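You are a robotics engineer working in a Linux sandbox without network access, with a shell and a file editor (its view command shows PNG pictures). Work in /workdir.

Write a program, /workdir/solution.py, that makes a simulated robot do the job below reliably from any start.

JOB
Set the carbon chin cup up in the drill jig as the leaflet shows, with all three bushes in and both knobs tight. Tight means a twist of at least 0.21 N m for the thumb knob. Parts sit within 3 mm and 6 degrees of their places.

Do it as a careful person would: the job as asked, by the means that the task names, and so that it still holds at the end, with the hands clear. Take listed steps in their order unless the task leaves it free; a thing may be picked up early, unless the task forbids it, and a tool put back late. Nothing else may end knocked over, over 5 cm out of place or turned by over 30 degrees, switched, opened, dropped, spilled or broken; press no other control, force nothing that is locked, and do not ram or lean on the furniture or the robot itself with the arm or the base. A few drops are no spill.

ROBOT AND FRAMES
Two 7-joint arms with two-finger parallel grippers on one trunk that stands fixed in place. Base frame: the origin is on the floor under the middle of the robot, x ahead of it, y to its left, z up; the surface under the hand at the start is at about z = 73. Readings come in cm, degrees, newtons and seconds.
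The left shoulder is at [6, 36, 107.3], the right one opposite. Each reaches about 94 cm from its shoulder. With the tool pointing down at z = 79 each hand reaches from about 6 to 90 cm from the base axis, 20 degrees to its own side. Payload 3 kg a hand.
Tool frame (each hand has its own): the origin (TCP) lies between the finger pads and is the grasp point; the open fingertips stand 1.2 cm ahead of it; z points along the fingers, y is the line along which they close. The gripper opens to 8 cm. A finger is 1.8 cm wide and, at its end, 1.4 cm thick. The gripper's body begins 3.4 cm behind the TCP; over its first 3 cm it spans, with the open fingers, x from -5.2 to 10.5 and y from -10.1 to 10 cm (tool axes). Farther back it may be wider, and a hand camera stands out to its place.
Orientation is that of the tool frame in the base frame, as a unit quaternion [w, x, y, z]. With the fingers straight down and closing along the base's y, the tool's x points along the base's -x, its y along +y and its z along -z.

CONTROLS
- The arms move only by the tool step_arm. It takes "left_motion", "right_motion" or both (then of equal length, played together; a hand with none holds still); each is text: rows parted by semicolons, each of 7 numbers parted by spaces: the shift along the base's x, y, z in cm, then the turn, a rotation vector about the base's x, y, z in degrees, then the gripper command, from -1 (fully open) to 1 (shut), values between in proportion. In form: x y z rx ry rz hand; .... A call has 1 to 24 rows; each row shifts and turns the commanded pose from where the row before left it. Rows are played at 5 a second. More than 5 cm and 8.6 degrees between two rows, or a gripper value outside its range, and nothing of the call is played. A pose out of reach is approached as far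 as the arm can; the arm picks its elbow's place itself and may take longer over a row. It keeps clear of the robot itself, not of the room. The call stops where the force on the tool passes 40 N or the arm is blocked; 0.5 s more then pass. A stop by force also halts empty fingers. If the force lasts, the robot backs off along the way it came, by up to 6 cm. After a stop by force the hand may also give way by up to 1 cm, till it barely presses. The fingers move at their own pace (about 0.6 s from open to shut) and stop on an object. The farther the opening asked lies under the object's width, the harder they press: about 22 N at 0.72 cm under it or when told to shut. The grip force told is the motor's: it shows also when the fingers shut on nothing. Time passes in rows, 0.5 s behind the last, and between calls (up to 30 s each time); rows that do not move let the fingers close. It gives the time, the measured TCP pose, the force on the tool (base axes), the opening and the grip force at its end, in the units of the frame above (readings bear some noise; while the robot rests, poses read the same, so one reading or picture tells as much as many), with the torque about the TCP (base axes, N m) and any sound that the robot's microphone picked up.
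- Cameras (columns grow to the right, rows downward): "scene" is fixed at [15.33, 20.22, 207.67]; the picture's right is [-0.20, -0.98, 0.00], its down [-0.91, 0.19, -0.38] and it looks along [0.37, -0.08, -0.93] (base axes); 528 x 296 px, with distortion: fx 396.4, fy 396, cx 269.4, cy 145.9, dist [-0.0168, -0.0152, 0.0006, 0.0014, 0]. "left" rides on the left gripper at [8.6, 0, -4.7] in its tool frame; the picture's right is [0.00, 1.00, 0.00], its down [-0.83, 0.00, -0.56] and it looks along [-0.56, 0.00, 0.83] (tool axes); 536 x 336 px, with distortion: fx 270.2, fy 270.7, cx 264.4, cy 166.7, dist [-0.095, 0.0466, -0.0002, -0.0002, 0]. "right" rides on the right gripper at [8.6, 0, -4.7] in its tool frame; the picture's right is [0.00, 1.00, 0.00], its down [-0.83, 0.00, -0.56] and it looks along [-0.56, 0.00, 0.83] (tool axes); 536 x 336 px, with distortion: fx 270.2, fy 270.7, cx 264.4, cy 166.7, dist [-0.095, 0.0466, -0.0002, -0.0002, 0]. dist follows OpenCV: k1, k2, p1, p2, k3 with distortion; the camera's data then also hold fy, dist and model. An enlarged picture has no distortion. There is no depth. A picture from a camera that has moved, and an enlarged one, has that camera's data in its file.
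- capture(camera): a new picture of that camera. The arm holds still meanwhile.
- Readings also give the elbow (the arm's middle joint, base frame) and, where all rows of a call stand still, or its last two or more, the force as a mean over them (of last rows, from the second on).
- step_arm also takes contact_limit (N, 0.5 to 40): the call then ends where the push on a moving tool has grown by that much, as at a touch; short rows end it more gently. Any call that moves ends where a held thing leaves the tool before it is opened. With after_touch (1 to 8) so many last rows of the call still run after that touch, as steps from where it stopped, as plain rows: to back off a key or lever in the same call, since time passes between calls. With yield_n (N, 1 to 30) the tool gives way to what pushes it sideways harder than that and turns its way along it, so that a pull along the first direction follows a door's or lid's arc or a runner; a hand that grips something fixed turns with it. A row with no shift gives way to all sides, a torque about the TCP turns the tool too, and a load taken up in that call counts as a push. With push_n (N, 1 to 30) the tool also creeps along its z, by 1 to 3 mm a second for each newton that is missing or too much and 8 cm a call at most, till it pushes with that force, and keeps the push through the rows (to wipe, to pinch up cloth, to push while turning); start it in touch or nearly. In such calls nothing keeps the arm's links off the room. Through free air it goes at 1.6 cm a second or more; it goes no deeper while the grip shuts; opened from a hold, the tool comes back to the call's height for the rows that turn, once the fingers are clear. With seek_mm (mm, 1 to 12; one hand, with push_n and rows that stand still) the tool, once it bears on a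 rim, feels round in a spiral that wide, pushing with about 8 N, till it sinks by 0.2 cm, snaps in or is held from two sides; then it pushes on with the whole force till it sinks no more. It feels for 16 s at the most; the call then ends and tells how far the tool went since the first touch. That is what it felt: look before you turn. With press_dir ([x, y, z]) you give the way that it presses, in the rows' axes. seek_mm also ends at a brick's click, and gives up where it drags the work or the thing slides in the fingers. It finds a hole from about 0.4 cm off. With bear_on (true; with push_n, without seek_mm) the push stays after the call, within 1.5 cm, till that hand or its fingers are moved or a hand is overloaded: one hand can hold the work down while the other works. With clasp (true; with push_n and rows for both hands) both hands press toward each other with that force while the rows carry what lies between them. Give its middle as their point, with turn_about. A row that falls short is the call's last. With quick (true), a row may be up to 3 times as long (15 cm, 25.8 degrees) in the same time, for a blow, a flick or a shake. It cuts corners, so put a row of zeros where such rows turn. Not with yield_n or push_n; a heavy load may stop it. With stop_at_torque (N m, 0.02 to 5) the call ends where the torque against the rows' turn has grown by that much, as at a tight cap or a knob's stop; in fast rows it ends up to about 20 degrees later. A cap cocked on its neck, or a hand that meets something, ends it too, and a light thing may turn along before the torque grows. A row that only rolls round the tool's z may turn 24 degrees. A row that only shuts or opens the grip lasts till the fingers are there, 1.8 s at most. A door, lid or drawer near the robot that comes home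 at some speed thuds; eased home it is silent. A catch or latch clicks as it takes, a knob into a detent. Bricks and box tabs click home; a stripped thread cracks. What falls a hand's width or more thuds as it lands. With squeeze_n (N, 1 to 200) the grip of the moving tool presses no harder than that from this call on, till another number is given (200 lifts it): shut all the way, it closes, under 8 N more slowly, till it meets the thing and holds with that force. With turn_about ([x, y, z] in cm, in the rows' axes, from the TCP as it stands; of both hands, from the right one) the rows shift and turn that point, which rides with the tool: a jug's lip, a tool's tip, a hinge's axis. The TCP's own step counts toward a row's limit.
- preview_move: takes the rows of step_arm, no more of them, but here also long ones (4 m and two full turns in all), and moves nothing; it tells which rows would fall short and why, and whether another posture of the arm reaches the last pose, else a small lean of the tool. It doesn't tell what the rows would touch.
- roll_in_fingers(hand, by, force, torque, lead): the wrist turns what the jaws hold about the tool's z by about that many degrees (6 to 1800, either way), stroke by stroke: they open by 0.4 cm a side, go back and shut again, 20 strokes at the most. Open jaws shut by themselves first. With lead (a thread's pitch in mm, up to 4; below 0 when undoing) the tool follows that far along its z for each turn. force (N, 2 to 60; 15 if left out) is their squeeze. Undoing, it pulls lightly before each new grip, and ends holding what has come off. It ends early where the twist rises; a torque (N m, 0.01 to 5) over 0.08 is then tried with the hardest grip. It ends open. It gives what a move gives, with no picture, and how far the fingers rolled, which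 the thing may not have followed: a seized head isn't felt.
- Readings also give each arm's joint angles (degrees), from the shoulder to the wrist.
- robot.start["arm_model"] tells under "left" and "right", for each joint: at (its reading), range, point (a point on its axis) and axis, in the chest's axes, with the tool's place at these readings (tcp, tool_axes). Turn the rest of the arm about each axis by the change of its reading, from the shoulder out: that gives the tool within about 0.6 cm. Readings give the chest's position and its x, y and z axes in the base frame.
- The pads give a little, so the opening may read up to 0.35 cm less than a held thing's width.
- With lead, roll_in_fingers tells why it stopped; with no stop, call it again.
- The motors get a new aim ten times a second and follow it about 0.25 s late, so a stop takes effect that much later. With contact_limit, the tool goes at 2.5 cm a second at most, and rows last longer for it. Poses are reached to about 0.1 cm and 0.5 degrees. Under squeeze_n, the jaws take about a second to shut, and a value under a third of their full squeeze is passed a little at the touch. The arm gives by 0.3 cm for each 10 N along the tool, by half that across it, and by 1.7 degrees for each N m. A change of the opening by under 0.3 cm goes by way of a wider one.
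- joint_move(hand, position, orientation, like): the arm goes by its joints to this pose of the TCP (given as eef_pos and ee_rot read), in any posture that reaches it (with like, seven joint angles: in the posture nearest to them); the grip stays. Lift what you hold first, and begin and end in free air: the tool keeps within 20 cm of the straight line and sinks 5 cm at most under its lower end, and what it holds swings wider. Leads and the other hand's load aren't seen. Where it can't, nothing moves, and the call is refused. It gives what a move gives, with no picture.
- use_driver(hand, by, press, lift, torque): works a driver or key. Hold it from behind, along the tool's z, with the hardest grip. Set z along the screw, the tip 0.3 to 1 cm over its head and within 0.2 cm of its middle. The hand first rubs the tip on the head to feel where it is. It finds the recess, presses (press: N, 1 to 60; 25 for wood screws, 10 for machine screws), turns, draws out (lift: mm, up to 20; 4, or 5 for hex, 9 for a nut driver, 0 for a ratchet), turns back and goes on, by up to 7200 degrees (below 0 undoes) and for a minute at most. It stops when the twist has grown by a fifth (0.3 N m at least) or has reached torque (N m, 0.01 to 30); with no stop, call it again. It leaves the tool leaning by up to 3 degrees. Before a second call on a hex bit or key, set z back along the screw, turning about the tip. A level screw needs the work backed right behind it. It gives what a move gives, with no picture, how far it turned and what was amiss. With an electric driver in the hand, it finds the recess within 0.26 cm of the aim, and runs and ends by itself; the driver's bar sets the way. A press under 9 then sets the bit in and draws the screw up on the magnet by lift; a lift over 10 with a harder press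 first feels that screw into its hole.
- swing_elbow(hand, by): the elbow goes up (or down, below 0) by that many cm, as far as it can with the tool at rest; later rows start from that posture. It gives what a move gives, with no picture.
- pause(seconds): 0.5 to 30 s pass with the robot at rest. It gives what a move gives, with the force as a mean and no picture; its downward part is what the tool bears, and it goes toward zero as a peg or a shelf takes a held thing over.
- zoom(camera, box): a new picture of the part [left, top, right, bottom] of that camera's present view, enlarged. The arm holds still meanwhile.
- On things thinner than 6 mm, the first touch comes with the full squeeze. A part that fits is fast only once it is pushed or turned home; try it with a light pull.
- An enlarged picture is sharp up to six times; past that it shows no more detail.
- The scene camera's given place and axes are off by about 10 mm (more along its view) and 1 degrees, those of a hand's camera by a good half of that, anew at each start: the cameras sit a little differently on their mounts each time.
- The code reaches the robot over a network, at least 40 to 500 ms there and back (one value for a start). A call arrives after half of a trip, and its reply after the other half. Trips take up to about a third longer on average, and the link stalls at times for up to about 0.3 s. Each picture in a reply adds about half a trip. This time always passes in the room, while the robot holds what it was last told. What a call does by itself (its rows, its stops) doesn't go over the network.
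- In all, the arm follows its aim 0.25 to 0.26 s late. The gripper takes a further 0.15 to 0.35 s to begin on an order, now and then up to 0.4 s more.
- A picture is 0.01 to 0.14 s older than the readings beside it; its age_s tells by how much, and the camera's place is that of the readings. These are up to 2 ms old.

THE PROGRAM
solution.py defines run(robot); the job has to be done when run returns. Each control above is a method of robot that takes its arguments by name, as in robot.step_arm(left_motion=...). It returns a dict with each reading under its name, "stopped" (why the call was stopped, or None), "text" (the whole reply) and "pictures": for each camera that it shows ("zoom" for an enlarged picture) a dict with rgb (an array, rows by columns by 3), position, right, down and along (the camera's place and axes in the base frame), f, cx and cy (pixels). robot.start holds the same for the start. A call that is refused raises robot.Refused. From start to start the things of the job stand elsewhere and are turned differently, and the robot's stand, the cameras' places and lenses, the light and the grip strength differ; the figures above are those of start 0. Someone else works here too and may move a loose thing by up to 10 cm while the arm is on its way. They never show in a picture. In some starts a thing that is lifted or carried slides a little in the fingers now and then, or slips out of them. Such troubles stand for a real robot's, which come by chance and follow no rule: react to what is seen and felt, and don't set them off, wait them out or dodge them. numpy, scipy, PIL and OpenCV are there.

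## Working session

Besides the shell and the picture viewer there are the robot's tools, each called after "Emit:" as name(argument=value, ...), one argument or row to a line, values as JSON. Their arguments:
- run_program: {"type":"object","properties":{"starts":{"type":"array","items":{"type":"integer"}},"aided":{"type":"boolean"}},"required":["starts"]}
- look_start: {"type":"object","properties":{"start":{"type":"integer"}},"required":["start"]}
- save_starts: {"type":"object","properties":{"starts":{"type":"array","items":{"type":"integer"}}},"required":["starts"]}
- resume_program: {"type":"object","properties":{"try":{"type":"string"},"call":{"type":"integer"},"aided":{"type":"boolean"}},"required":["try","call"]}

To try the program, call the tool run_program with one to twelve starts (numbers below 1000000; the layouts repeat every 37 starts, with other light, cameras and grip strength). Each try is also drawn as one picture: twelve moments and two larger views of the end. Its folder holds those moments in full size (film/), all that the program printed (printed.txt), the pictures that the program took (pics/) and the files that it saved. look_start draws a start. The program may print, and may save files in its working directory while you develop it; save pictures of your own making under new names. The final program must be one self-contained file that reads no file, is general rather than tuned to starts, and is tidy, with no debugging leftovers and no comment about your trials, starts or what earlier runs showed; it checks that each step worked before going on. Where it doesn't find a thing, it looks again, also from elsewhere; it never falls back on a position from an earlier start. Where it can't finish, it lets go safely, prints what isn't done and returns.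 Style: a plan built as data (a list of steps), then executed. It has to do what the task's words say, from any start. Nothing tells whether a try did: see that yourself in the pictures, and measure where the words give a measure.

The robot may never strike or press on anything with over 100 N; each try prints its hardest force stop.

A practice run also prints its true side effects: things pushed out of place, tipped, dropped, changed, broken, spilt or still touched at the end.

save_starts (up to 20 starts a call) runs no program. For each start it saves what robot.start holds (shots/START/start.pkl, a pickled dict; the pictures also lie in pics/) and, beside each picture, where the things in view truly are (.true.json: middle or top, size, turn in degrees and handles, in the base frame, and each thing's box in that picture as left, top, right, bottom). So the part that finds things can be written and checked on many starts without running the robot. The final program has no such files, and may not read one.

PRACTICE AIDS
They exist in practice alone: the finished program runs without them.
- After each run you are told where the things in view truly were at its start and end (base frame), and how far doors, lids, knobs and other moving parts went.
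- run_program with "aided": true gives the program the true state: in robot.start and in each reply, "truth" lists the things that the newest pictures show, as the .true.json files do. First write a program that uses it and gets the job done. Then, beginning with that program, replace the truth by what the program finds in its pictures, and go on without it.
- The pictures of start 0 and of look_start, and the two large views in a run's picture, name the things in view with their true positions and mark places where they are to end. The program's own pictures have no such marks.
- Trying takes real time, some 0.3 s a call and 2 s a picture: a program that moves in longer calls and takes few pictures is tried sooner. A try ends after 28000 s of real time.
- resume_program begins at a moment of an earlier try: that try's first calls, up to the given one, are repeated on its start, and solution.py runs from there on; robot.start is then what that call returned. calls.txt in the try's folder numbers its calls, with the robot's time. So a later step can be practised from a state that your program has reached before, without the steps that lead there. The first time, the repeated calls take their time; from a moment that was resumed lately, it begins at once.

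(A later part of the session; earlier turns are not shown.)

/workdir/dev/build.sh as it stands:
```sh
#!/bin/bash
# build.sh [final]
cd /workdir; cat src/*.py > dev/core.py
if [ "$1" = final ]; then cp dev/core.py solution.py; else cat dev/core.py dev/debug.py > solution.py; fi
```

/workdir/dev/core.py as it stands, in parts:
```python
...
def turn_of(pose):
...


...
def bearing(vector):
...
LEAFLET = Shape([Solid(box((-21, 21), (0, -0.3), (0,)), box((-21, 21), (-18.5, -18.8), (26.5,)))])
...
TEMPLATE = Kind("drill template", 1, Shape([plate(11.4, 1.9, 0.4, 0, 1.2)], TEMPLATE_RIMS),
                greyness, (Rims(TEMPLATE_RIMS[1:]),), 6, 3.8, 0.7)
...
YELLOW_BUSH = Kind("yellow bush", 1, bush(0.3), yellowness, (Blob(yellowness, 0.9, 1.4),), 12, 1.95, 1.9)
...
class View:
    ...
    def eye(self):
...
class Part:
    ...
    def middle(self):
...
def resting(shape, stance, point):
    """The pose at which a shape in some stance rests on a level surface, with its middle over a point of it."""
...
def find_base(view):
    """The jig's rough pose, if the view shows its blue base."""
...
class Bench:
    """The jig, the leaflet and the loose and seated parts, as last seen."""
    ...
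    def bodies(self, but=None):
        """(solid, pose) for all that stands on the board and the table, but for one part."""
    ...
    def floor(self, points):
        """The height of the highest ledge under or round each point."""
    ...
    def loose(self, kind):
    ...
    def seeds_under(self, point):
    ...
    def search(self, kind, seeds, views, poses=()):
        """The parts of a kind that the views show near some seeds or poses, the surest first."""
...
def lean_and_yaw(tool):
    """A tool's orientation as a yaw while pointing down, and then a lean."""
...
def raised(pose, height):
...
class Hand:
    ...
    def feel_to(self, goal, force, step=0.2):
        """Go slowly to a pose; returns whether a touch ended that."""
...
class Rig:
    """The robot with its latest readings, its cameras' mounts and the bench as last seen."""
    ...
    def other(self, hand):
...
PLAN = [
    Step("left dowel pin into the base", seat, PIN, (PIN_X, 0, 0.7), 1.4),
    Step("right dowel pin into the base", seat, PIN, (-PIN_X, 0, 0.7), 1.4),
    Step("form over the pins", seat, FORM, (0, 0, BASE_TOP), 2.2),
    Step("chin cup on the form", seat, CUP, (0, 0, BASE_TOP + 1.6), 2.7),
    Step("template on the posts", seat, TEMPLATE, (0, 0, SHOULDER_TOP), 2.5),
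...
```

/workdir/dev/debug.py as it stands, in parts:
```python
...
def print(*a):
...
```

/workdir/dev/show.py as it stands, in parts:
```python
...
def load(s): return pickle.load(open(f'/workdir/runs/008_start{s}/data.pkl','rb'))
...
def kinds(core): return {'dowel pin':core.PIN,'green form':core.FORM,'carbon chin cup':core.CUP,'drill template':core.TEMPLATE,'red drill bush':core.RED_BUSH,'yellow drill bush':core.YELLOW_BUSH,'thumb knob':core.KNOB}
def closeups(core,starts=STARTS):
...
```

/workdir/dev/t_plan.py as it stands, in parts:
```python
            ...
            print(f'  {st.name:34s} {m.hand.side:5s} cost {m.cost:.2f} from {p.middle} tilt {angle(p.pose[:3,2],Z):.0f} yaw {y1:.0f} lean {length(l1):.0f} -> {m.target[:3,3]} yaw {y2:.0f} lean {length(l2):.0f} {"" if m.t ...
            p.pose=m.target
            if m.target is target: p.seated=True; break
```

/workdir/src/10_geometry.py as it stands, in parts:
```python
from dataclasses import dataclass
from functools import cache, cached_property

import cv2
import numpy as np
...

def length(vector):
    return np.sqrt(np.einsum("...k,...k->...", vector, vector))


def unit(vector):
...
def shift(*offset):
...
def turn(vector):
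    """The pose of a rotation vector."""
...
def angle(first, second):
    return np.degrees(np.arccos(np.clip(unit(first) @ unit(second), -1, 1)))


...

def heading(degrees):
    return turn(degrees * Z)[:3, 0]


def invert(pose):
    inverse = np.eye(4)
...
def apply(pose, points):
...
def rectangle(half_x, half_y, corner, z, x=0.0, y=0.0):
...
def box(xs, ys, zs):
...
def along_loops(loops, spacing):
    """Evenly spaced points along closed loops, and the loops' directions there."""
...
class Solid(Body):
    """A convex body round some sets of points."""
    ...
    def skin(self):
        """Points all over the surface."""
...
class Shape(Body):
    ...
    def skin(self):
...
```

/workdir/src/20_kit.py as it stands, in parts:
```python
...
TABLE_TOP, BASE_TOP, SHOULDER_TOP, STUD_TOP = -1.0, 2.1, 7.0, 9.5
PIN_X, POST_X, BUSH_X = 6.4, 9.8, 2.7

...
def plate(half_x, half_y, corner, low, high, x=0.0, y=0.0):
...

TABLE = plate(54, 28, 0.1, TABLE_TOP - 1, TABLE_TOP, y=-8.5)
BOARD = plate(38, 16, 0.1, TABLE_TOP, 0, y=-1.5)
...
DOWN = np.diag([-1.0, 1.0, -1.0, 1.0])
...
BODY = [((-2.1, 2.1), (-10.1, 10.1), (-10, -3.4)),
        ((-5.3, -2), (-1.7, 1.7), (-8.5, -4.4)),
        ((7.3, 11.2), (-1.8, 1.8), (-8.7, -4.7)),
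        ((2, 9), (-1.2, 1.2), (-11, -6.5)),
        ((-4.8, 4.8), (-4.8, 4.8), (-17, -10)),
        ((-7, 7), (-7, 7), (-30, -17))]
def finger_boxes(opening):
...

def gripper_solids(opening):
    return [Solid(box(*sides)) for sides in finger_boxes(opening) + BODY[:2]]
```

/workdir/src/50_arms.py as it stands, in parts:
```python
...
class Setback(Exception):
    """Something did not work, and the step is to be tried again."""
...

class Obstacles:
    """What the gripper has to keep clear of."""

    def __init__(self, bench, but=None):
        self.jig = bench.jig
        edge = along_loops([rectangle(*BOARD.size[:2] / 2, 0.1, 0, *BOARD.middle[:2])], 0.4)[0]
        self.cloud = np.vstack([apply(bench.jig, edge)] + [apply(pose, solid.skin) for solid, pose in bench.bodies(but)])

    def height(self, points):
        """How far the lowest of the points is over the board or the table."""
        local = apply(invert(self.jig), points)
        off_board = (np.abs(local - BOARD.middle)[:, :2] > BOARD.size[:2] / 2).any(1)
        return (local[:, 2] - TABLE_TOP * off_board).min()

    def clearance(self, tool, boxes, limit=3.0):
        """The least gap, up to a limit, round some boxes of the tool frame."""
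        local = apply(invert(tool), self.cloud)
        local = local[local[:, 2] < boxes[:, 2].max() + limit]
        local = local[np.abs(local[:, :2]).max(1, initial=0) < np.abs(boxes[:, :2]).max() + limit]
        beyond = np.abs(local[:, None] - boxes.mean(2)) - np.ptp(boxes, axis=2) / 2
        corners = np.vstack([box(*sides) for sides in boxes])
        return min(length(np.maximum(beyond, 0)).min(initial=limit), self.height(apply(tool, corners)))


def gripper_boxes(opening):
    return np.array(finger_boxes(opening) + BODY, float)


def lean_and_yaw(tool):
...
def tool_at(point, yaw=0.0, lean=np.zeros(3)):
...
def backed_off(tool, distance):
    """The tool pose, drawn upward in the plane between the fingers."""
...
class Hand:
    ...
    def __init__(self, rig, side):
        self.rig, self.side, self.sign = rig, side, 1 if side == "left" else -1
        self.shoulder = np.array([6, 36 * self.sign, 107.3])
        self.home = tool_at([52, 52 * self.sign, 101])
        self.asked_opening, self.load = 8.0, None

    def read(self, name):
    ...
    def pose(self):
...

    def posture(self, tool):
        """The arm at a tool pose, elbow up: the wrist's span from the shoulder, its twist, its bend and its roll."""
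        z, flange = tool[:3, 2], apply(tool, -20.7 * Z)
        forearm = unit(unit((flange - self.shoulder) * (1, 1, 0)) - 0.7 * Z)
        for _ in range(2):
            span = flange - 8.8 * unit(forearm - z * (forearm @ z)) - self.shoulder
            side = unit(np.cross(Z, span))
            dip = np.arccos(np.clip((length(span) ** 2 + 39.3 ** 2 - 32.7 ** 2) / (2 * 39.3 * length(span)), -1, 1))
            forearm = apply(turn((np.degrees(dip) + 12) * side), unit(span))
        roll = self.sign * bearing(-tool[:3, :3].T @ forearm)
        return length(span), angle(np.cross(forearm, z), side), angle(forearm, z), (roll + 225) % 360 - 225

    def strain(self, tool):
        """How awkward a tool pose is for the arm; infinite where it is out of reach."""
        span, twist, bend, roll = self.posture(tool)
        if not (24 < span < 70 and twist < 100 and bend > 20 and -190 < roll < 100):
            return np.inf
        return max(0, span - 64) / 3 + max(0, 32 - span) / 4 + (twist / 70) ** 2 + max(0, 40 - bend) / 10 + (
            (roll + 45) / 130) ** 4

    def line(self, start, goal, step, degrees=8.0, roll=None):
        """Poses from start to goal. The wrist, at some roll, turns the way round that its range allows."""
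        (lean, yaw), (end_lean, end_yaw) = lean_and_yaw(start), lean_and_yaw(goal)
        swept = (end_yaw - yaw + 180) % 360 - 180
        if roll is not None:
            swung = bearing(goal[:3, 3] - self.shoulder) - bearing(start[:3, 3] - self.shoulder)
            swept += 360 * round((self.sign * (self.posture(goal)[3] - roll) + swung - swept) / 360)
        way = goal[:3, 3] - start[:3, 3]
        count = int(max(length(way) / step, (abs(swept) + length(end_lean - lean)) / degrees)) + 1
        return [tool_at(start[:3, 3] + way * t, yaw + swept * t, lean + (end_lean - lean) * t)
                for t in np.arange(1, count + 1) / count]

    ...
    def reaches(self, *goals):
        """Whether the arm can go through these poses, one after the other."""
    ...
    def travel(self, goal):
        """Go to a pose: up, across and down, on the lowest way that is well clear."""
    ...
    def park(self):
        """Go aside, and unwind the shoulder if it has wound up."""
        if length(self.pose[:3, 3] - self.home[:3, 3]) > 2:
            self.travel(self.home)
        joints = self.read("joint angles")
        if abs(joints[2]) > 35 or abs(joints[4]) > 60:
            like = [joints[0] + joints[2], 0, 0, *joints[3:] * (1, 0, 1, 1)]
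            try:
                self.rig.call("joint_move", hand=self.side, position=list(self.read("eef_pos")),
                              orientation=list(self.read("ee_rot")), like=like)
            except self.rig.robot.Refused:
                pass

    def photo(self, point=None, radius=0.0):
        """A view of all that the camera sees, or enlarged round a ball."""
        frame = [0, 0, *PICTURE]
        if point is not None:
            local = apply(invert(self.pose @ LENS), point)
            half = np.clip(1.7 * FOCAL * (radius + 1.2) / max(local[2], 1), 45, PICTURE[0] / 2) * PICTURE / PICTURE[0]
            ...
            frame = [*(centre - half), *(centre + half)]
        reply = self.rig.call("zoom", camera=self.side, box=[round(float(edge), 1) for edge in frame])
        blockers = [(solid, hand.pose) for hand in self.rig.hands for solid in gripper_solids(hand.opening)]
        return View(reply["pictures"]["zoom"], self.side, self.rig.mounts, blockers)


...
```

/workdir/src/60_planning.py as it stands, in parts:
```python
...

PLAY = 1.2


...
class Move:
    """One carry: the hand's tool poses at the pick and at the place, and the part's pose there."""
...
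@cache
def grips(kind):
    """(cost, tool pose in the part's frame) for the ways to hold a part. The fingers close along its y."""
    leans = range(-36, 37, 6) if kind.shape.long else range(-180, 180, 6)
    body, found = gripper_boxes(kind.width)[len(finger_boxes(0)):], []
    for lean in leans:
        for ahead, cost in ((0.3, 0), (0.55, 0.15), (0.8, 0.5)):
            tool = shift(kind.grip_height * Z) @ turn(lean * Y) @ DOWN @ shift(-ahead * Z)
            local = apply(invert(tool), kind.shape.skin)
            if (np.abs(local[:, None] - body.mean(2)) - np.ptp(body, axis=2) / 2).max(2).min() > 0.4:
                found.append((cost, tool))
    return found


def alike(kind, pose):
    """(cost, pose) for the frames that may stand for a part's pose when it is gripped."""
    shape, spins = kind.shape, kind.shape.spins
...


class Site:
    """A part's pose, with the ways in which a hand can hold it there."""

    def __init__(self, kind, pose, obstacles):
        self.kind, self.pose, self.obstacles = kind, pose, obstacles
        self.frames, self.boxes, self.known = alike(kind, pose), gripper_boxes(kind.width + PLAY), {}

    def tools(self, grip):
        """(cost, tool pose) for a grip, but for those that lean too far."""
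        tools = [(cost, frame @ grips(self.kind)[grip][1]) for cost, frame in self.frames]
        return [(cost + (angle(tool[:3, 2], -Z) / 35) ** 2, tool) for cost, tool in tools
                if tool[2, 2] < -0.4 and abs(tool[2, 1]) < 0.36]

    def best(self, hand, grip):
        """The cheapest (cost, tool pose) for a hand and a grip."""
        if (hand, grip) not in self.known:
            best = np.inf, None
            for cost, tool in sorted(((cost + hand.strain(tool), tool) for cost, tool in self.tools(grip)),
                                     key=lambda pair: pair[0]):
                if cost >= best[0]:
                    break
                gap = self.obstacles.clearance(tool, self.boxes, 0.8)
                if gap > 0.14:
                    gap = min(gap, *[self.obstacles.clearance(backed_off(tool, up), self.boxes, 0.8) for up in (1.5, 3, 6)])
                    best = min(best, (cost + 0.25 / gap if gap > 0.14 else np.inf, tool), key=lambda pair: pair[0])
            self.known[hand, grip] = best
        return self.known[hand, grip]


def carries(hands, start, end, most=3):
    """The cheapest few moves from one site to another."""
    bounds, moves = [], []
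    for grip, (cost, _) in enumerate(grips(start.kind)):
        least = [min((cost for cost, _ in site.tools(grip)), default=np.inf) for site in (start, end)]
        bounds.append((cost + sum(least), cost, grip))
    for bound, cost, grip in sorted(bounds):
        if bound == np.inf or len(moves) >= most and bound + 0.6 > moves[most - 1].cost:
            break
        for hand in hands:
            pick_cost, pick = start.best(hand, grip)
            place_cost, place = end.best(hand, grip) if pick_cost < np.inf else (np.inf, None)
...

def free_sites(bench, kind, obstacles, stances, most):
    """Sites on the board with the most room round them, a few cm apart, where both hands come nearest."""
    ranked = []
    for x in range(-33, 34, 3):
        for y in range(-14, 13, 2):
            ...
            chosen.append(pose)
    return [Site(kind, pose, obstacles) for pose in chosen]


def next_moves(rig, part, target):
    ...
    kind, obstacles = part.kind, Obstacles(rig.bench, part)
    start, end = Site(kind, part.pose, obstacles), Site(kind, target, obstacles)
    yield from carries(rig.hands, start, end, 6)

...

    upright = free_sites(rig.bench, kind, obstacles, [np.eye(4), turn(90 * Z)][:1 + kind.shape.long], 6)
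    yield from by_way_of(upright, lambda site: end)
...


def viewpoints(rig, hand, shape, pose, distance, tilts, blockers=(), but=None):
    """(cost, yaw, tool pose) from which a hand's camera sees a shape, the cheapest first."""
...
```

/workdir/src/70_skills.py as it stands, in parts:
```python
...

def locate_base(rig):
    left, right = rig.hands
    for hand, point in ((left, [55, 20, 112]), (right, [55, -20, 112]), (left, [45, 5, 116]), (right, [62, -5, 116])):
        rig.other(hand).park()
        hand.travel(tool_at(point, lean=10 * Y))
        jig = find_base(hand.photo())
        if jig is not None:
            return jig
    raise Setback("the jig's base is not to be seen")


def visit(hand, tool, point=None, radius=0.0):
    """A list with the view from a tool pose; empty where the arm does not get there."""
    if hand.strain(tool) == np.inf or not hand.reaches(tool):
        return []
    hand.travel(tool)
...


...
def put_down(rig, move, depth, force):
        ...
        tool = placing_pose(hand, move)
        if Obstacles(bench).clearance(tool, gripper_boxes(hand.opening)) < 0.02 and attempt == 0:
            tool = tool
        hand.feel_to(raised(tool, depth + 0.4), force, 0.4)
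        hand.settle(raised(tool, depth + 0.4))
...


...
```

```bash
cd /workdir; python - <<'EOF'
import re
def sub(path, old, new, count=1):
    s=open(path).read()
    assert old in s, (path, old[:60])
    open(path,'w').write(s.replace(old,new,count))
def between(path, a, b, new):
    s=open(path).read(); i=s.index(a); j=s.index(b,i) if b else len(s)
    open(path,'w').write(s[:i]+new+s[j:])
open('dev/ed.py','w').write('''
def sub(path, old, new, count=1):
    path='/workdir/src/'+path; s=open(path).read()
    assert old in s, (path, old[:60])
    open(path,'w').write(s.replace(old,new,count))
def between(path, a, b, new):
    path='/workdir/src/'+path; s=open(path).read(); i=s.index(a); j=s.index(b,i) if b else len(s)
    open(path,'w').write(s[:i]+new+s[j:])
''')
g='src/10_geometry.py'
sub(g,'''def length(vector):
    return np.sqrt(np.einsum("...k,...k->...", vector, vector))
''','''def dot(first, second):
    return np.einsum("...k,...k->...", first, second)


def length(vector):
    return np.sqrt(dot(vector, vector))
''')
sub(g,"np.clip(unit(first) @ unit(second), -1, 1)","np.clip(dot(unit(first), unit(second)), -1, 1)")
sub(g,'''def heading(degrees):
    return turn(degrees * Z)[:3, 0]


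''','')
sub(g,"from functools import cache, cached_property\n","from functools import cache, cached_property\nfrom itertools import islice\n")
k='src/20_kit.py'
sub(k,"PIN_X, POST_X, BUSH_X = 6.4, 9.8, 2.7","PIN_X, POST_X, BUSH_X, WALL_X = 6.4, 9.8, 2.7, 60.0")
sub(k,"TABLE = plate(54, 28,","TABLE = plate(57, 28,")
sub(k,"        ((7.3, 11.2), (-1.8, 1.8), (-8.7, -4.7)),\n","        ((7.3, 9.4), (-1.8, 1.8), (-8.7, -4.7)),\n        ((9.4, 10.6), (-1.8, 1.8), (-8.7, -5.7)),\n")
sub(k,"def gripper_solids(opening):\n    return [Solid(box(*sides)) for sides in finger_boxes(opening) + BODY[:2]]",
'''@cache
def gripper_solids(opening):
    return [Solid(box(*sides)) for sides in finger_boxes(opening) + BODY[:2]]''')
a='src/50_arms.py'
between(a,"class Obstacles:","def gripper_boxes",'''class Obstacles:
    """What the gripper has to keep clear of."""

    def __init__(self, bench, but=None):
        self.jig = bench.jig
        edge = along_loops([rectangle(*BOARD.size[:2] / 2, 0.1, 0, *BOARD.middle[:2])], 0.4)[0]
        self.cloud = np.vstack([apply(bench.jig, edge)] + [apply(pose, solid.skin) for solid, pose in bench.bodies(but)])

    def room_gap(self, tools, boxes):
        """How far some boxes of the tool frame are from the board, the table and the wall, at each tool pose."""
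        corners = np.vstack([box(*sides) for sides in boxes])
        local = invert(self.jig) @ tools
        x, y, z = (local[..., k, :3] @ corners.T + local[..., k, 3:] for k in range(3))
        off_board = (np.abs(x - BOARD.middle[0]) > BOARD.size[0] / 2) | (np.abs(y - BOARD.middle[1]) > BOARD.size[1] / 2)
        return np.minimum(z - TABLE_TOP * off_board, WALL_X - x).min(-1)

    def clearance(self, tool, boxes, limit=3.0):
        """The least gap, up to a limit, round some boxes of the tool frame."""
        local, gap = (tool[:3, :3].T @ (self.cloud - tool[:3, 3]).T).astype(np.float32), limit
        low, high = boxes[:, :, :1].astype(np.float32), boxes[:, :, 1:].astype(np.float32)
        local = local[:, ((local > low.min(0) - limit) & (local < high.max(0) + limit)).all(0)]
        if local.size:
            beyond = np.maximum(np.maximum(low - local, local - high), 0)
            gap = np.sqrt(np.square(beyond).sum(1).min())
        return min(gap, limit, self.room_gap(tool, boxes))


''')
sub(a,"        self.home = tool_at([52, 52 * self.sign, 101])\n","")
between(a,"    def posture(self, tool):","    def line(",'''    def posture(self, tool):
        """The arm at tool poses, elbow up: the wrist's span from the shoulder, its twist, its bend and its roll."""
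        x, y, z, point = (tool[..., :3, k] for k in range(4))
        flange = point - 20.7 * z - self.shoulder
        forearm = unit(unit(flange * (1, 1, 0)) - 0.7 * Z)
        for _ in range(2):
            wrist = flange - 8.8 * unit(forearm - z * dot(forearm, z)[..., None])
            span, side = length(wrist), unit(np.cross(Z, wrist))
            dip = np.arccos(np.clip((span ** 2 + 39.3 ** 2 - 32.7 ** 2) / (2 * 39.3 * span), -1, 1))[..., None] + 0.21
            forearm = np.cos(dip) * unit(wrist) + np.sin(dip) * np.cross(side, unit(wrist))
        roll = self.sign * np.degrees(np.arctan2(-dot(y, forearm), -dot(x, forearm)))
        return span, angle(np.cross(forearm, z), side), angle(forearm, z), (roll + 225) % 360 - 225

    def strain(self, tool):
        """How awkward tool poses are for the arm; infinite where they are out of reach."""
        span, twist, bend, roll = self.posture(tool)
        strain = (np.maximum(span - 64, 0) / 3 + np.maximum(32 - span, 0) / 4 + (twist / 70) ** 2
                  + np.maximum(40 - bend, 0) / 10 + ((roll + 45) / 130) ** 4)
        return np.where((24 < span) & (span < 70) & (twist < 100) & (bend > 15) & (-190 < roll) & (roll < 100),
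                        strain, np.inf)

''')
sub(a,'''        if length(self.pose[:3, 3] - self.home[:3, 3]) > 2:
            self.travel(self.home)
''','''        home = tool_at([54, self.rig.bench.jig[1, 3] + 44 * self.sign, 100])
        if length(self.pose[:3, 3] - home[:3, 3]) > 2:
            self.travel(home)
''')
sub(a,"gripper_solids(hand.opening)","gripper_solids(round(hand.opening, 1))")
p='src/60_planning.py'
sub(p,"PLAY = 1.2\n","PLAY, LEAST_GAP = 1.2, 0.14\n")
between(p,"@cache\ndef grips","def alike",'''@cache
def grips(kind):
    """The costs of the ways to hold a part, and the tool poses in its frame. The fingers close along its y."""
    body, found = np.array(BODY), []
    for lean in range(-35, 36, 5) if kind.shape.long else range(-180, 180, 5):
        for ahead, cost in ((0.3, 0), (0.55, 0.15), (0.8, 0.5), (1.0, 1.8)):
            for aside in (0, -0.45, 0.45) if not kind.shape.long and abs(lean) > 25 else (0,):
                tool = shift(kind.grip_height * Z) @ turn(lean * Y) @ DOWN @ shift(aside, 0, -ahead)
                local = apply(invert(tool), kind.shape.skin[::2])
                if (np.abs(local[:, None] - body.mean(2)) - np.ptp(body, axis=2) / 2).max(2).min() > 0.4:
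                    found.append((cost + 1.5 * abs(aside), tool))
    return [np.array(column) for column in zip(*found)]


''')
between(p,"class Site:","def free_sites",'''class Site:
    """A part's pose, with the tool poses that hold it there by grip and frame, and their costs for each hand."""

    def __init__(self, rig, kind, pose, obstacles):
        self.kind, self.pose, self.obstacles, self.boxes = kind, pose, obstacles, gripper_boxes(kind.width + PLAY)
        frame_costs, frames = (np.array(column) for column in zip(*alike(kind, pose)))
        self.tools = frames @ grips(kind)[1][:, None]
        lean = angle(self.tools[..., :3, 2], -Z)
        usable = (lean < 72) & (np.abs(self.tools[..., 2, 1]) < 0.36)
        usable[usable] = obstacles.room_gap(self.tools[usable], self.boxes) > LEAST_GAP
        self.costs = np.full((len(rig.hands), *lean.shape), np.inf)
        self.costs[:, usable] = [hand.strain(self.tools[usable]) for hand in rig.hands]
        self.costs += frame_costs + lean / 50 + (lean / 40) ** 2
        self.checked = set()

    def check(self, grip, frame):
        """Add the cost of tight room round a tool pose and on the way to it; returns whether it was known."""
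        if (grip, frame) in self.checked:
            return True
        gap = 0.8
        for up in (0, 1.5, 3, 6):
            if gap > LEAST_GAP:
                gap = self.obstacles.clearance(backed_off(self.tools[grip, frame], up), self.boxes, gap)
        self.costs[:, grip, frame] += 0.25 / gap - 0.3 if gap > LEAST_GAP else np.inf
        self.checked.add((grip, frame))
        return False


def carries(rig, start, end):
    """Moves from one site to another, the cheapest first and no two with the same hand and frames."""
    extra = [np.zeros((len(rig.hands), 1, site.costs.shape[2])) for site in (start, end)]
    grip_costs = grips(start.kind)[0]
    totals = grip_costs + start.costs.min(2) + end.costs.min(2)
    for _ in range(2500):
        hand, grip = np.unravel_index(np.argmin(totals), totals.shape)
        if totals[hand, grip] == np.inf:
            return
        first, last = (np.argmin(site.costs[hand, grip] + more[hand, 0]) for site, more in zip((start, end), extra))
        rows = [grip]
        if start.check(grip, first) and end.check(grip, last):
            yield Move(totals[hand, grip], rig.hands[hand], start.tools[grip, first], end.tools[grip, last], end.pose)
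            extra[0][hand, 0, first] += 0.7
            extra[1][hand, 0, last] += 0.7
            rows = slice(None)
        totals[:, rows] = grip_costs[rows] + sum((site.costs[:, rows] + more).min(2) for site, more in zip((start, end), extra))


''')
sub(p,"def free_sites(bench, kind, obstacles, stances, most):","def free_sites(rig, kind, obstacles, stances, most):")
sub(p,"    ranked = []\n    for x in range(-33","    bench, ranked = rig.bench, []\n    for x in range(-33")
sub(p,"[Site(kind, pose, obstacles) for pose in chosen]","[Site(rig, kind, pose, obstacles) for pose in chosen]")
between(p,"    start, end = Site(kind, part.pose","def viewpoints",'''    start, end = Site(rig, kind, part.pose, obstacles), Site(rig, kind, target, obstacles)
    yield from islice(carries(rig, start, end), 5)

    def by_way_of(sites, onward):
        routes = [(move.cost + rest.cost, move) for site in sites for move in islice(carries(rig, start, site), 1)
                  for rest in islice(carries(rig, site, onward(site)), 1)]
        return [move for _, move in sorted(routes, key=lambda route: route[0])]

    upright = free_sites(rig, kind, obstacles, [np.eye(4), turn(90 * Z)][:1 + kind.shape.long], 6)
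    yield from by_way_of(upright, lambda site: end)
    if not kind.shape.long:
        feet = {Site(rig, kind, resting(kind.shape, turn(yaw * Z) @ turn(90 * Y), site.pose[:3, 3]), obstacles): site
                for site in upright[:3] for yaw in range(0, 360, 45)}
        yield from by_way_of(feet, feet.get)


''')
s='src/70_skills.py'
between(s,"def locate_base(rig):","def visit(",'''def locate_base(rig):
    for x, y, lean in ((55, 22, 10), (46, 18, 0), (62, 18, 20)):
        for hand in rig.hands:
            hand.travel(tool_at([x, y * hand.sign, 112], lean=lean * Y))
            jig = find_base(hand.photo())
            if jig is not None:
                return jig
    raise Setback("the jig's base is not to be seen")


''')
sub(s,"    if hand.strain(tool) == np.inf or not hand.reaches(tool):\n","    if hand.strain(tool) == np.inf or Obstacles(hand.rig.bench).clearance(tool, gripper_boxes(8)) < 2:\n        return []\n    if not hand.reaches(tool):\n")
sub(s,"gripper_solids(hand.opening)","gripper_solids(round(hand.opening, 1))")
sub(s,"free_sites(rig.bench, kind","free_sites(rig, kind")
EOF
dev/build.sh; python dev/t_plan.py 2,11,15,18
```

```text
start 2 [59.3 12.  74. ]
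  left dowel pin into the base       left  cost 1.20 from [52.2 17.6 75.8] tilt 0 yaw -15 lean 15 -> [59.3 18.4 74.7] yaw -60 lean 15  cpu 0.7
  right dowel pin into the base      left  cost 2.19 from [50.6 35.5 75.8] tilt 0 yaw -0 lean 15 -> [59.3  5.6 74.7] yaw 45 lean 15  cpu 0.4
  form over the pins                 left  cost 1.64 from [68.3 48.1 76.2] tilt 0 yaw 2 lean 10 -> [59.3 12.  76.1] yaw -90 lean 10  cpu 0.1
  chin cup on the form               left  cost 1.52 from [71.2 38.6 75.5] tilt 0 yaw -1 lean 10 -> [59.3 12.  77.7] yaw -90 lean 10  cpu 0.1
  template on the posts              right cost 1.66 from [ 68.1 -15.5  74.6] tilt 0 yaw 94 lean 0 -> [59.3 12.  81. ] yaw 90 lean 0  cpu 0.1
  left red bush into the template    left  cost 2.07 from [ 48.2 -25.   75.2] tilt 0 yaw -180 lean 5 -> [59.3 14.7 81. ] yaw -15 lean 5  cpu 1.0
  yellow bush into the template      left  cost 1.57 from [72.3  8.3 75.3] tilt 0 yaw -120 lean 5 -> [59.3 12.  81. ] yaw -60 lean 5  cpu 1.0
  right red bush into the template   right cost 12.06 from [ 55.3 -32.7  73.9] tilt 89 yaw 106 lean 24 -> [59.3  9.3 81. ] yaw 120 lean 65  cpu 0.5
  left knob on its stud              right cost 2.61 from [43.6 14.5 74.3] tilt 5 yaw 58 lean 13 -> [59.3 21.8 82.9] yaw -162 lean 15  cpu 0.3
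  right knob on its stud             right cost 0.11 from [ 75.2 -18.6  75. ] tilt 0 yaw 76 lean 0 -> [59.3  2.2 82.9] yaw 90 lean 0  cpu 0.1
start 11 [64.3  7.  74. ]
  left dowel pin into the base       left  cost 1.59 from [74.5  3.3 75.7] tilt 0 yaw -165 lean 10 -> [64.3 13.4 74.7] yaw -60 lean 10  cpu 0.3
  right dowel pin into the base      left  cost 1.02 from [76.3 26.5 75.8] tilt 0 yaw -75 lean 5 -> [64.3  0.6 74.7] yaw -135 lean 5  cpu 0.5
  form over the pins                 left  cost 0.92 from [77.5 38.8 76.1] tilt 0 yaw -85 lean 5 -> [64.3  7.  76.1] yaw -90 lean 5  cpu 0.1
  chin cup on the form               right cost 3.02 from [48.3  4.3 75.2] tilt 12 yaw 52 lean 12 -> [64.3  7.  77.7] yaw 90 lean 15  cpu 0.1
  template on the posts              right cost 0.95 from [ 77.  -26.7  74.6] tilt 0 yaw 76 lean 0 -> [64.3  7.  81. ] yaw 90 lean 0  cpu 0.0
  left red bush into the template    left  cost 1.98 from [46.4 -6.  74.2] tilt 0 yaw -45 lean 10 -> [64.3  9.7 81. ] yaw -75 lean 10  cpu 1.1
  yellow bush into the template      left  cost 3.83 from [77.8  0.9 75.2] tilt 0 yaw -45 lean 10 -> [64.3  7.  81. ] yaw -120 lean 10  cpu 1.2
  right red bush into the template   left  cost 1.45 from [ 50.  -12.2  75.2] tilt 0 yaw -90 lean 5 -> [64.3  4.3 81. ] yaw -75 lean 5  cpu 1.1
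  left knob on its stud              left  cost 1.54 from [78.6 10.8 75.1] tilt 0 yaw -29 lean 5 -> [64.3 16.8 82.9] yaw -126 lean 5  cpu 0.0
  right knob on its stud             left  cost 3.67 from [ 48.7 -29.5  74.4] tilt 49 yaw 179 lean 24 -> [64.3 -2.8 82.9] yaw -126 lean 25  cpu 0.1
start 15 [64.2  2.1 74. ]
  left dowel pin into the base       left  cost 1.17 from [46.6  5.  74.7] tilt 0 yaw -45 lean 15 -> [64.3  8.5 74.7] yaw -60 lean 15  cpu 0.3
  right dowel pin into the base      right cost 0.48 from [48.3 23.  74.7] tilt 0 yaw 165 lean 5 -> [64.2 -4.3 74.7] yaw 60 lean 5  cpu 0.1
  form over the pins                 left  cost 1.74 from [58.  39.6 76.1] tilt 0 yaw 27 lean 15 -> [64.2  2.1 76.1] yaw -90 lean 15  cpu 0.0
  chin cup on the form               left  cost 1.93 from [64.5 27.6 75.5] tilt 0 yaw -95 lean 0 -> [64.2  2.1 77.7] yaw -90 lean 0  cpu 0.0
  template on the posts              right cost 1.32 from [ 76.2 -22.5  74.5] tilt 1 yaw 90 lean 1 -> [64.2  2.1 81. ] yaw 90 lean 0  cpu 0.0
  left red bush into the template    left  cost 2.33 from [74.1  3.3 75.3] tilt 0 yaw -150 lean 0 -> [64.3  4.8 81. ] yaw -75 lean 0  cpu 1.2
  NO MOVE yellow bush into the template [ 56.1 -41.1  74.3] 179.96401681393777
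  right red bush into the template   right cost 3.03 from [ 82.5 -22.3  74.3] tilt 0 yaw 15 lean 5 -> [64.2 -0.6 81. ] yaw 105 lean 5  cpu 0.8
  left knob on its stud              right cost 1.02 from [51.  12.4 75.1] tilt 0 yaw 149 lean 5 -> [64.3 11.9 82.9] yaw 54 lean 5  cpu 0.1
  right knob on its stud             left  cost 1.14 from [48.  -9.7 74.1] tilt 0 yaw -8 lean 10 -> [64.2 -7.7 82.9] yaw -162 lean 10  cpu 0.1
start 18 [69.3 17.  73.9]
  left dowel pin into the base       left  cost 0.42 from [76.  41.4 75.8] tilt 0 yaw -30 lean 5 -> [69.3 23.4 74.6] yaw -60 lean 5  cpu 0.2
  right dowel pin into the base      left  cost 1.52 from [54.1 10.8 74.7] tilt 0 yaw -30 lean 10 -> [69.3 10.6 74.6] yaw 45 lean 10  cpu 0.4
  form over the pins                 left  cost 1.44 from [68.3 56.5 75.8] tilt 14 yaw 2 lean 9 -> [69.3 17.  76. ] yaw -90 lean 5  cpu 0.1
  chin cup on the form               left  cost 2.00 from [68.2 42.9 75.5] tilt 4 yaw -47 lean 10 -> [69.3 17.  77.6] yaw -90 lean 10  cpu 0.0
  template on the posts              right cost 7.84 from [ 83.4 -13.4  74.6] tilt 0 yaw 67 lean 20 -> [69.3 17.  80.9] yaw 90 lean 20  cpu 0.0
  left red bush into the template    left  cost 4.08 from [83.6 13.1 75.2] tilt 0 yaw -30 lean 10 -> [69.3 19.7 80.9] yaw -90 lean 10  cpu 0.9
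  yellow bush into the template      left  cost 2.17 from [70.6 -2.9 75.2] tilt 0 yaw -120 lean 0 -> [69.3 17.  80.9] yaw -60 lean 0  cpu 1.5
  right red bush into the template   left  cost 2.23 from [68.7 -6.5 75.2] tilt 0 yaw -45 lean 5 -> [69.3 14.3 80.9] yaw -105 lean 5  cpu 1.2
  left knob on its stud              left  cost 0.78 from [59.2  8.5 75.1] tilt 0 yaw 1 lean 10 -> [69.3 26.8 82.8] yaw -18 lean 10  cpu 0.1
  right knob on its stud             right cost 6.04 from [ 62.5 -23.8  74.5] tilt 90 yaw -48 lean 50 -> [69.3  7.2 82.8] yaw 90 lean 40  cpu 0.1
```

```bash
cd /workdir; python - <<'EOF'
import sys; sys.path.insert(0,'dev'); from ed import *
sub('50_arms.py',"np.maximum(40 - bend, 0) / 10","np.maximum(30 - bend, 0) / 10")
between('60_planning.py',"    yield from islice(carries(rig, start, end), 5)","def viewpoints",'''    routes = [(move.cost, move) for move in islice(carries(rig, start, end), 5)]

    def by_way_of(sites, onward):
        return [(move.cost + rest.cost + 1.5, move) for site in sites for move in islice(carries(rig, start, site), 1)
                for rest in islice(carries(rig, site, onward(site)), 1)]

    def cheapest_first(limit=np.inf):
        routes.sort(key=lambda route: route[0])
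        while routes and routes[0][0] < limit:
            yield routes.pop(0)[1]

    yield from cheapest_first(5)
    upright = free_sites(rig, kind, obstacles, [np.eye(4), turn(90 * Z)][:1 + kind.shape.long], 6)
    routes += by_way_of(upright, lambda site: end)
    yield from cheapest_first()
    for tilt in () if kind.shape.long else (90, 110):
        feet = {Site(rig, kind, resting(kind.shape, turn(yaw * Z) @ turn(tilt * Y), site.pose[:3, 3]), obstacles): site
                for site in upright[:2] for yaw in range(0, 360, 45)}
        routes += by_way_of(feet, feet.get)
        yield from cheapest_first()


''')
EOF
sed -i 's/p.pose=m.target$/p.pose=m.target if abs(angle(m.target[:3,2],Z)-110)>3 else resting(st.kind.shape,turn(swing(m.target[:3,2],unit(m.target[:3,2]*(1,1,0))))@m.target,np.append(m.target[:2,3],jig[2,3]))/' dev/t_plan.py
dev/build.sh; python dev/t_plan.py 2,3,13,15,17,18 | awk '/start|VIA|NO|cost [4-9]|cost 1[0-9]|tilt [1-9][0-9]/'
```

```text
start 2 [59.3 12.  74. ]
  right red bush into the template   right cost 11.06 from [ 55.3 -32.7  73.9] tilt 89 yaw 106 lean 24 -> [59.3  9.3 81. ] yaw 120 lean 65  cpu 3.9
start 3 [69.3  7.  74. ]
  yellow bush into the template      right cost 1.62 from [ 52.  -11.   73.9] tilt 91 yaw 27 lean 9 -> [69.3 -9.7 75. ] yaw 90 lean 10 VIA cpu 7.7
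  yellow bush into the template      right cost 7.80 from [ 69.3 -11.   75. ] tilt 90 yaw 90 lean 30 -> [59.3 10.  74. ] yaw 150 lean 60 VIA cpu 6.6
start 13 [59.3 -3.  74. ]
  left red bush into the template    right cost 5.16 from [78.4 -9.6 74. ] tilt 90 yaw 0 lean 10 -> [65.3 13.7 75.1] yaw 90 lean 10 VIA cpu 3.3
  left red bush into the template    left  cost 10.41 from [65.3 15.  75.1] tilt 90 yaw -90 lean 25 -> [59.3 -0.3 81. ] yaw -135 lean 65  cpu 8.1
start 15 [64.2  2.1 74. ]
  NO MOVE yellow bush into the template [ 56.1 -41.1  74.3] 179.96401681393777
start 17 [69.3 11.9 73.9]
  template on the posts              right cost 4.59 from [ 67.2 -24.2  74.4] tilt 0 yaw 90 lean 5 -> [69.3 11.9 80.9] yaw 90 lean 5  cpu 0.0
  right knob on its stud             right cost 7.74 from [52.9 -8.7 74.6] tilt 90 yaw 148 lean 50 -> [69.3  2.1 82.8] yaw 90 lean 40  cpu 1.3
start 18 [69.3 17.  73.9]
  form over the pins                 left  cost 1.36 from [68.3 56.5 75.8] tilt 14 yaw 2 lean 9 -> [69.3 17.  76. ] yaw -90 lean 5  cpu 0.2
  template on the posts              right cost 7.84 from [ 83.4 -13.4  74.6] tilt 0 yaw 67 lean 20 -> [69.3 17.  80.9] yaw 90 lean 20  cpu 1.0
  right knob on its stud             right cost 6.04 from [ 62.5 -23.8  74.5] tilt 90 yaw -48 lean 50 -> [69.3  7.2 82.8] yaw 90 lean 40  cpu 1.1
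```

```bash
cd /workdir; cat > dev/t_p2.py <<'EOF'
import os; os.environ['OMP_NUM_THREADS']=os.environ['OPENBLAS_NUM_THREADS']='1'
import sys,time,pickle,numpy as np; sys.path.insert(0,'/workdir/dev')
import core; from core import *; from show import *
np.set_printoptions(precision=1,suppress=True,linewidth=200)
cal=pickle.load(open('/workdir/dev/cal.pkl','rb'))
class R: start={}
def setup(s):
    D=load(s); jig,mounts=cal[s]; rig=Rig(R()); rig.bench=b=Bench(jig); rig.mounts.update(mounts)
    b.leaflet=[(LEAFLET.solids[0], jig@shift(x,-20,TABLE_TOP)) for x in (-5,15)]
    for _,name,t,views in closeups(core,[s]):
        k=kinds(core)[name]; f=b.search(k,b.seeds_under(np.array(t['centre'])),views)
        if f: b.parts.append(f[0])
    return rig
def d(m):
    if m is None: return None
    (l1,y1),(l2,y2)=lean_and_yaw(m.pick),lean_and_yaw(m.place)
    return f'{m.hand.side} {m.cost:.1f} lean {length(l1):.0f} {length(l2):.0f}'
for s,kind,done in ((15,YELLOW_BUSH,5),(18,TEMPLATE,4)):
    rig=setup(s); b=rig.bench
    for st in PLAN[:done]:
        p=b.loose(st.kind)[0]; p.pose=b.jig@shift(st.place); p.seated=True
    part=b.loose(kind)[0]; obs=Obstacles(b,part); start=Site(rig,kind,part.pose,obs); end=Site(rig,kind,b.jig@shift(0,0,7),obs)
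    up=free_sites(rig,kind,obs,[np.eye(4),turn(90*Z)][:1+kind.shape.long],6)
    for u in up: print(apply(invert(b.jig),u.pose[:3,3]),bearing(u.pose[:3,0]),d(next(carries(rig,start,u),None)),d(next(carries(rig,u,end),None)))
    if kind is YELLOW_BUSH:
        print('start grips',[(round(turn_of(g@DOWN)[1]),) for g,c in zip(grips(kind)[1],start.costs.min((0,2))) if c<np.inf])
        for tilt in (90,110,120):
            for yaw in range(0,360,45):
                u=Site(rig,kind,resting(kind.shape,turn(yaw*Z)@turn(tilt*Y),up[0].pose[:3,3]),obs)
                print(tilt,yaw,d(next(carries(rig,start,u),None)),d(next(carries(rig,u,up[0]),None)),d(next(carries(rig,u,end),None)))
EOF
python dev/t_p2.py
```

```text
[-3. 10.  0.] 89.97807666555099 None left 1.2 lean 0 0
[ 3. 10.  0.] 89.97807666555099 None right 1.1 lean 0 0
[-18.  -0.   0.] 89.97807666555099 None right 1.0 lean 0 0
[-9. 10.  0.] 89.97807666555099 None left 1.1 lean 0 0
[-18.  -8.   0.] 89.97807666555099 None right 1.0 lean 0 0
[-24.   0.   0.] 89.97807666555099 None right 1.2 lean 0 0
start grips [(-180,), (-180,), (-180,), (-180,), (-180,), (-180,), (-175,), (-175,), (-175,), (-175,), (-175,), (-175,), (-170,), (-170,), (-170,), (-170,), (-165,), (-165,), (-165,), (-160,), (-160,), (-155,), (-150,), (-145,), (-140,), (-135,), (-130,), (145,), (150,), (155,), (160,), (160,), (165,), (165,), (165,), (170,), (170,), (170,), (170,), (175,), (175,), (175,), (175,), (175,), (175,)]
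90 0 None None None
90 45 None None None
90 90 None None None
90 135 None left 11.6 lean 20 70 right 10.7 lean 25 65
90 180 None left 10.9 lean 25 65 left 11.8 lean 25 65
90 225 None right 11.8 lean 20 70 left 10.3 lean 25 65
90 270 None None None
90 315 None None None
110 0 right 9.6 lean 50 20 None None
110 45 right 8.2 lean 50 20 None None
110 90 None None None
110 135 None None None
110 180 None None None
110 225 None None None
110 270 None None None
110 315 right 8.3 lean 20 50 None None
120 0 right 8.3 lean 50 10 None None
120 45 right 7.2 lean 40 20 None None
120 90 None None None
120 135 None None None
120 180 None None None
120 225 None None None
120 270 None None None
120 315 right 7.0 lean 15 45 None None
[-21. -12.   0.] 89.83380825283415 None None
[ 12. -12.   0.] 89.83380825283415 None left 2.3 lean 0 0
[27. -2.  0.] 179.83380825283413 None left 1.1 lean 0 0
[ 21. -12.   0.] 89.83380825283415 None left 2.2 lean 0 0
[33.  0.  0.] 179.83380825283413 None left 1.1 lean 0 0
```

```bash
cd /workdir; python - <<'EOF'
import sys; sys.path.insert(0,'dev'); from ed import *
between('60_planning.py',"def free_sites","def viewpoints",'''def free_sites(rig, kind, obstacles, stances, most):
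    """Sites on the board with room round them, a few cm apart, that are nearest to the farther shoulder."""
    bench, shape, ranked = rig.bench, kind.shape, []
    for x in range(-33, 34, 3):
        for y in range(-14, 13, 2):
            point = apply(bench.jig, np.array([x, y, 0]))
            cloud = obstacles.cloud[length(obstacles.cloud - point) < shape.radius + 6]
            for stance in stances if bench.floor(point[None])[0] < point[2] + 0.5 else ():
                pose = resting(shape, bench.jig @ stance, point)
                room = length(np.maximum(np.abs(apply(invert(pose), cloud) - shape.middle) - shape.size / 2, 0))
                if room.min(initial=4) > 1.2:
                    ranked.append((max(length(point - hand.shoulder) for hand in rig.hands) / 6 - room.min(initial=4), pose))
    chosen = []
    for _, pose in sorted(ranked, key=lambda pair: pair[0]):
        if len(chosen) < most and all(length(pose[:3, 3] - other[:3, 3]) > 5 for other in chosen):
            chosen.append(pose)
    return [Site(rig, kind, pose, obstacles) for pose in chosen]


def next_moves(rig, part, target):
    """Moves that bring a part to its target, or else to a place on the board from which it gets there more easily."""
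    kind, obstacles = part.kind, Obstacles(rig.bench, part)
    start, end = Site(rig, kind, part.pose, obstacles), Site(rig, kind, target, obstacles)

    def routes(site, *onward):
        """A list with the first move of the cheapest route by way of a site, at the cost of all of it."""
        for move in islice(carries(rig, start, site), 1):
            rest = [after.cost + 1.5 for other in onward for after in islice(carries(rig, site, other), 1)]
            return [replace(move, cost=move.cost + min(rest, default=0))] if rest or not onward else []
        return []

    def cheapest_first(moves):
        return sorted(moves, key=lambda move: move.cost)

    direct = list(islice(carries(rig, start, end), 5))
    yield from [move for move in direct if move.cost < 5]
    upright = free_sites(rig, kind, obstacles, [turn(yaw * Z) for yaw in range(0, 180, 30 if kind.shape.long else 180)], 8)
    yield from cheapest_first([move for move in direct if move.cost >= 5] + [
        move for site in upright for move in routes(site, end)])
    for tilt in () if kind.shape.long else (90, 105, 120):
        lying = [(Site(rig, kind, resting(kind.shape, turn(yaw * Z) @ turn(tilt * Y), site.pose[:3, 3]), obstacles), site)
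                 for site in upright[:2] for yaw in range(0, 360, 45)]
        yield from cheapest_first(move for site, foot in lying
                                  for move in (routes(site) if part.pose[2, 2] < -0.7 else routes(site, foot, end)))


''')
sub('10_geometry.py',"import dataclass\n","import dataclass, replace\n")
between('70_skills.py',"        if Obstacles(bench).clearance(tool, gripper_boxes(hand.opening)) < 0.02","        hand.feel_to(raised(tool, depth + 0.4), force, 0.4)","")
EOF
sed -i 's/abs(angle(m.target\[:3,2\],Z)-110)>3/angle(m.target[:3,2],Z)<95/' dev/t_plan.py
dev/build.sh; python dev/t_plan.py 15,18 | awk '/start|VIA|NO|cost [4-9]|cost 1[0-9]|tilt [1-9][0-9]/'
```

```text
start 15 [64.2  2.1 74. ]
  yellow bush into the template      right cost 8.66 from [ 56.1 -41.1  74.3] tilt 180 yaw -0 lean 50 -> [53.4  4.2 75.5] yaw 45 lean 25 VIA cpu 2.3
  yellow bush into the template      left  cost 14.76 from [53.4  4.2 75. ] tilt 90 yaw -135 lean 10 -> [55.5 -0.9 75. ] yaw -0 lean 10 VIA cpu 10.0
  yellow bush into the template      right cost 12.21 from [54.2 -0.9 75. ] tilt 90 yaw 180 lean 25 -> [64.2  2.1 81. ] yaw 120 lean 65  cpu 5.9
start 18 [69.3 17.  73.9]
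  form over the pins                 left  cost 1.36 from [68.3 56.5 75.8] tilt 14 yaw 2 lean 9 -> [69.3 17.  76. ] yaw -90 lean 5  cpu 0.2
  template on the posts              right cost 7.84 from [ 83.4 -13.4  74.6] tilt 0 yaw 67 lean 20 -> [69.3 17.  80.9] yaw 90 lean 20  cpu 1.3
  right knob on its stud             right cost 6.04 from [ 62.5 -23.8  74.5] tilt 90 yaw -48 lean 50 -> [69.3  7.2 82.8] yaw 90 lean 40  cpu 1.3
```

Emit:
run_program(
  starts=[1],
  aided=true,
)

```text
start 1: the program ran to its end; ended at 769 s after 423 calls; force stops 1, the hardest at 47 N; side effects: none; picture: runs/011_start1/film.png
truly, at the start (base frame, cm): dowel pin middle [55.1, 2.0, 75.8], turned 57.0 degrees; dowel pin middle [53.8, -12.6, 75.8], turned -36.0 degrees; green form middle [77.2, 32.4, 76.1], turned 171.0 degrees; carbon chin cup middle [72.9, 20.4, 75.5], turned -168.0 degrees; drill template middle [71.0, -24.2, 74.6], turned 175.0 degrees; red drill bush middle [71.1, -30.5, 75.2], turned 124.0 degrees; yellow drill bush middle [56.5, -1.6, 75.2], turned 89.0 degrees; red drill bush middle [68.0, -34.8, 75.2], turned -46.0 degrees; thumb knob middle [56.1, -43.4, 74.1], turned 117.0 degrees; thumb knob middle [47.0, -36.4, 74.1], turned 16.0 degrees; drill jig base middle [64.3, -3.0, 78.7], turned -90.0 degrees; drill jig kit board middle [65.8, -3.0, 74.2], turned -90.0 degrees
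truly, at the end (base frame, cm): dowel pin middle [63.8, 4.5, 76.7], turned 30.0 degrees; dowel pin middle [57.6, -3.3, 74.6], turned -2.0 degrees; green form middle [77.2, 32.5, 76.1], turned 171.0 degrees; carbon chin cup middle [72.9, 20.5, 75.5], turned -168.0 degrees; drill template middle [71.0, -24.1, 74.6], turned 175.0 degrees; red drill bush middle [71.1, -30.4, 75.2], turned 124.0 degrees; yellow drill bush middle [56.4, -1.5, 75.2], turned 89.0 degrees; red drill bush middle [68.0, -34.7, 75.2], turned -46.0 degrees; thumb knob middle [56.1, -43.4, 74.1], turned 117.0 degrees; thumb knob middle [47.0, -36.4, 74.1], turned 16.0 degrees
left dowel pin into the base: the dowel pin does not sit in its place
left dowel pin into the base: the left arm fell short
left dowel pin into the base: the dowel pin does not go in
left dowel pin into the base: the dowel pin is not where it was seen
left dowel pin into the base: the dowel pin has moved
left dowel pin into the base: the dowel pin does not go in
not done: left dowel pin into the base; right dowel pin into the base; form over the pins; chin cup on the form; template on the posts; left red bush into the template; yellow bush into the template; right red bush into the template; left knob on its stud; left knob tight; right knob on its stud; right knob tight
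t=769 calls=423 cpu=112
```

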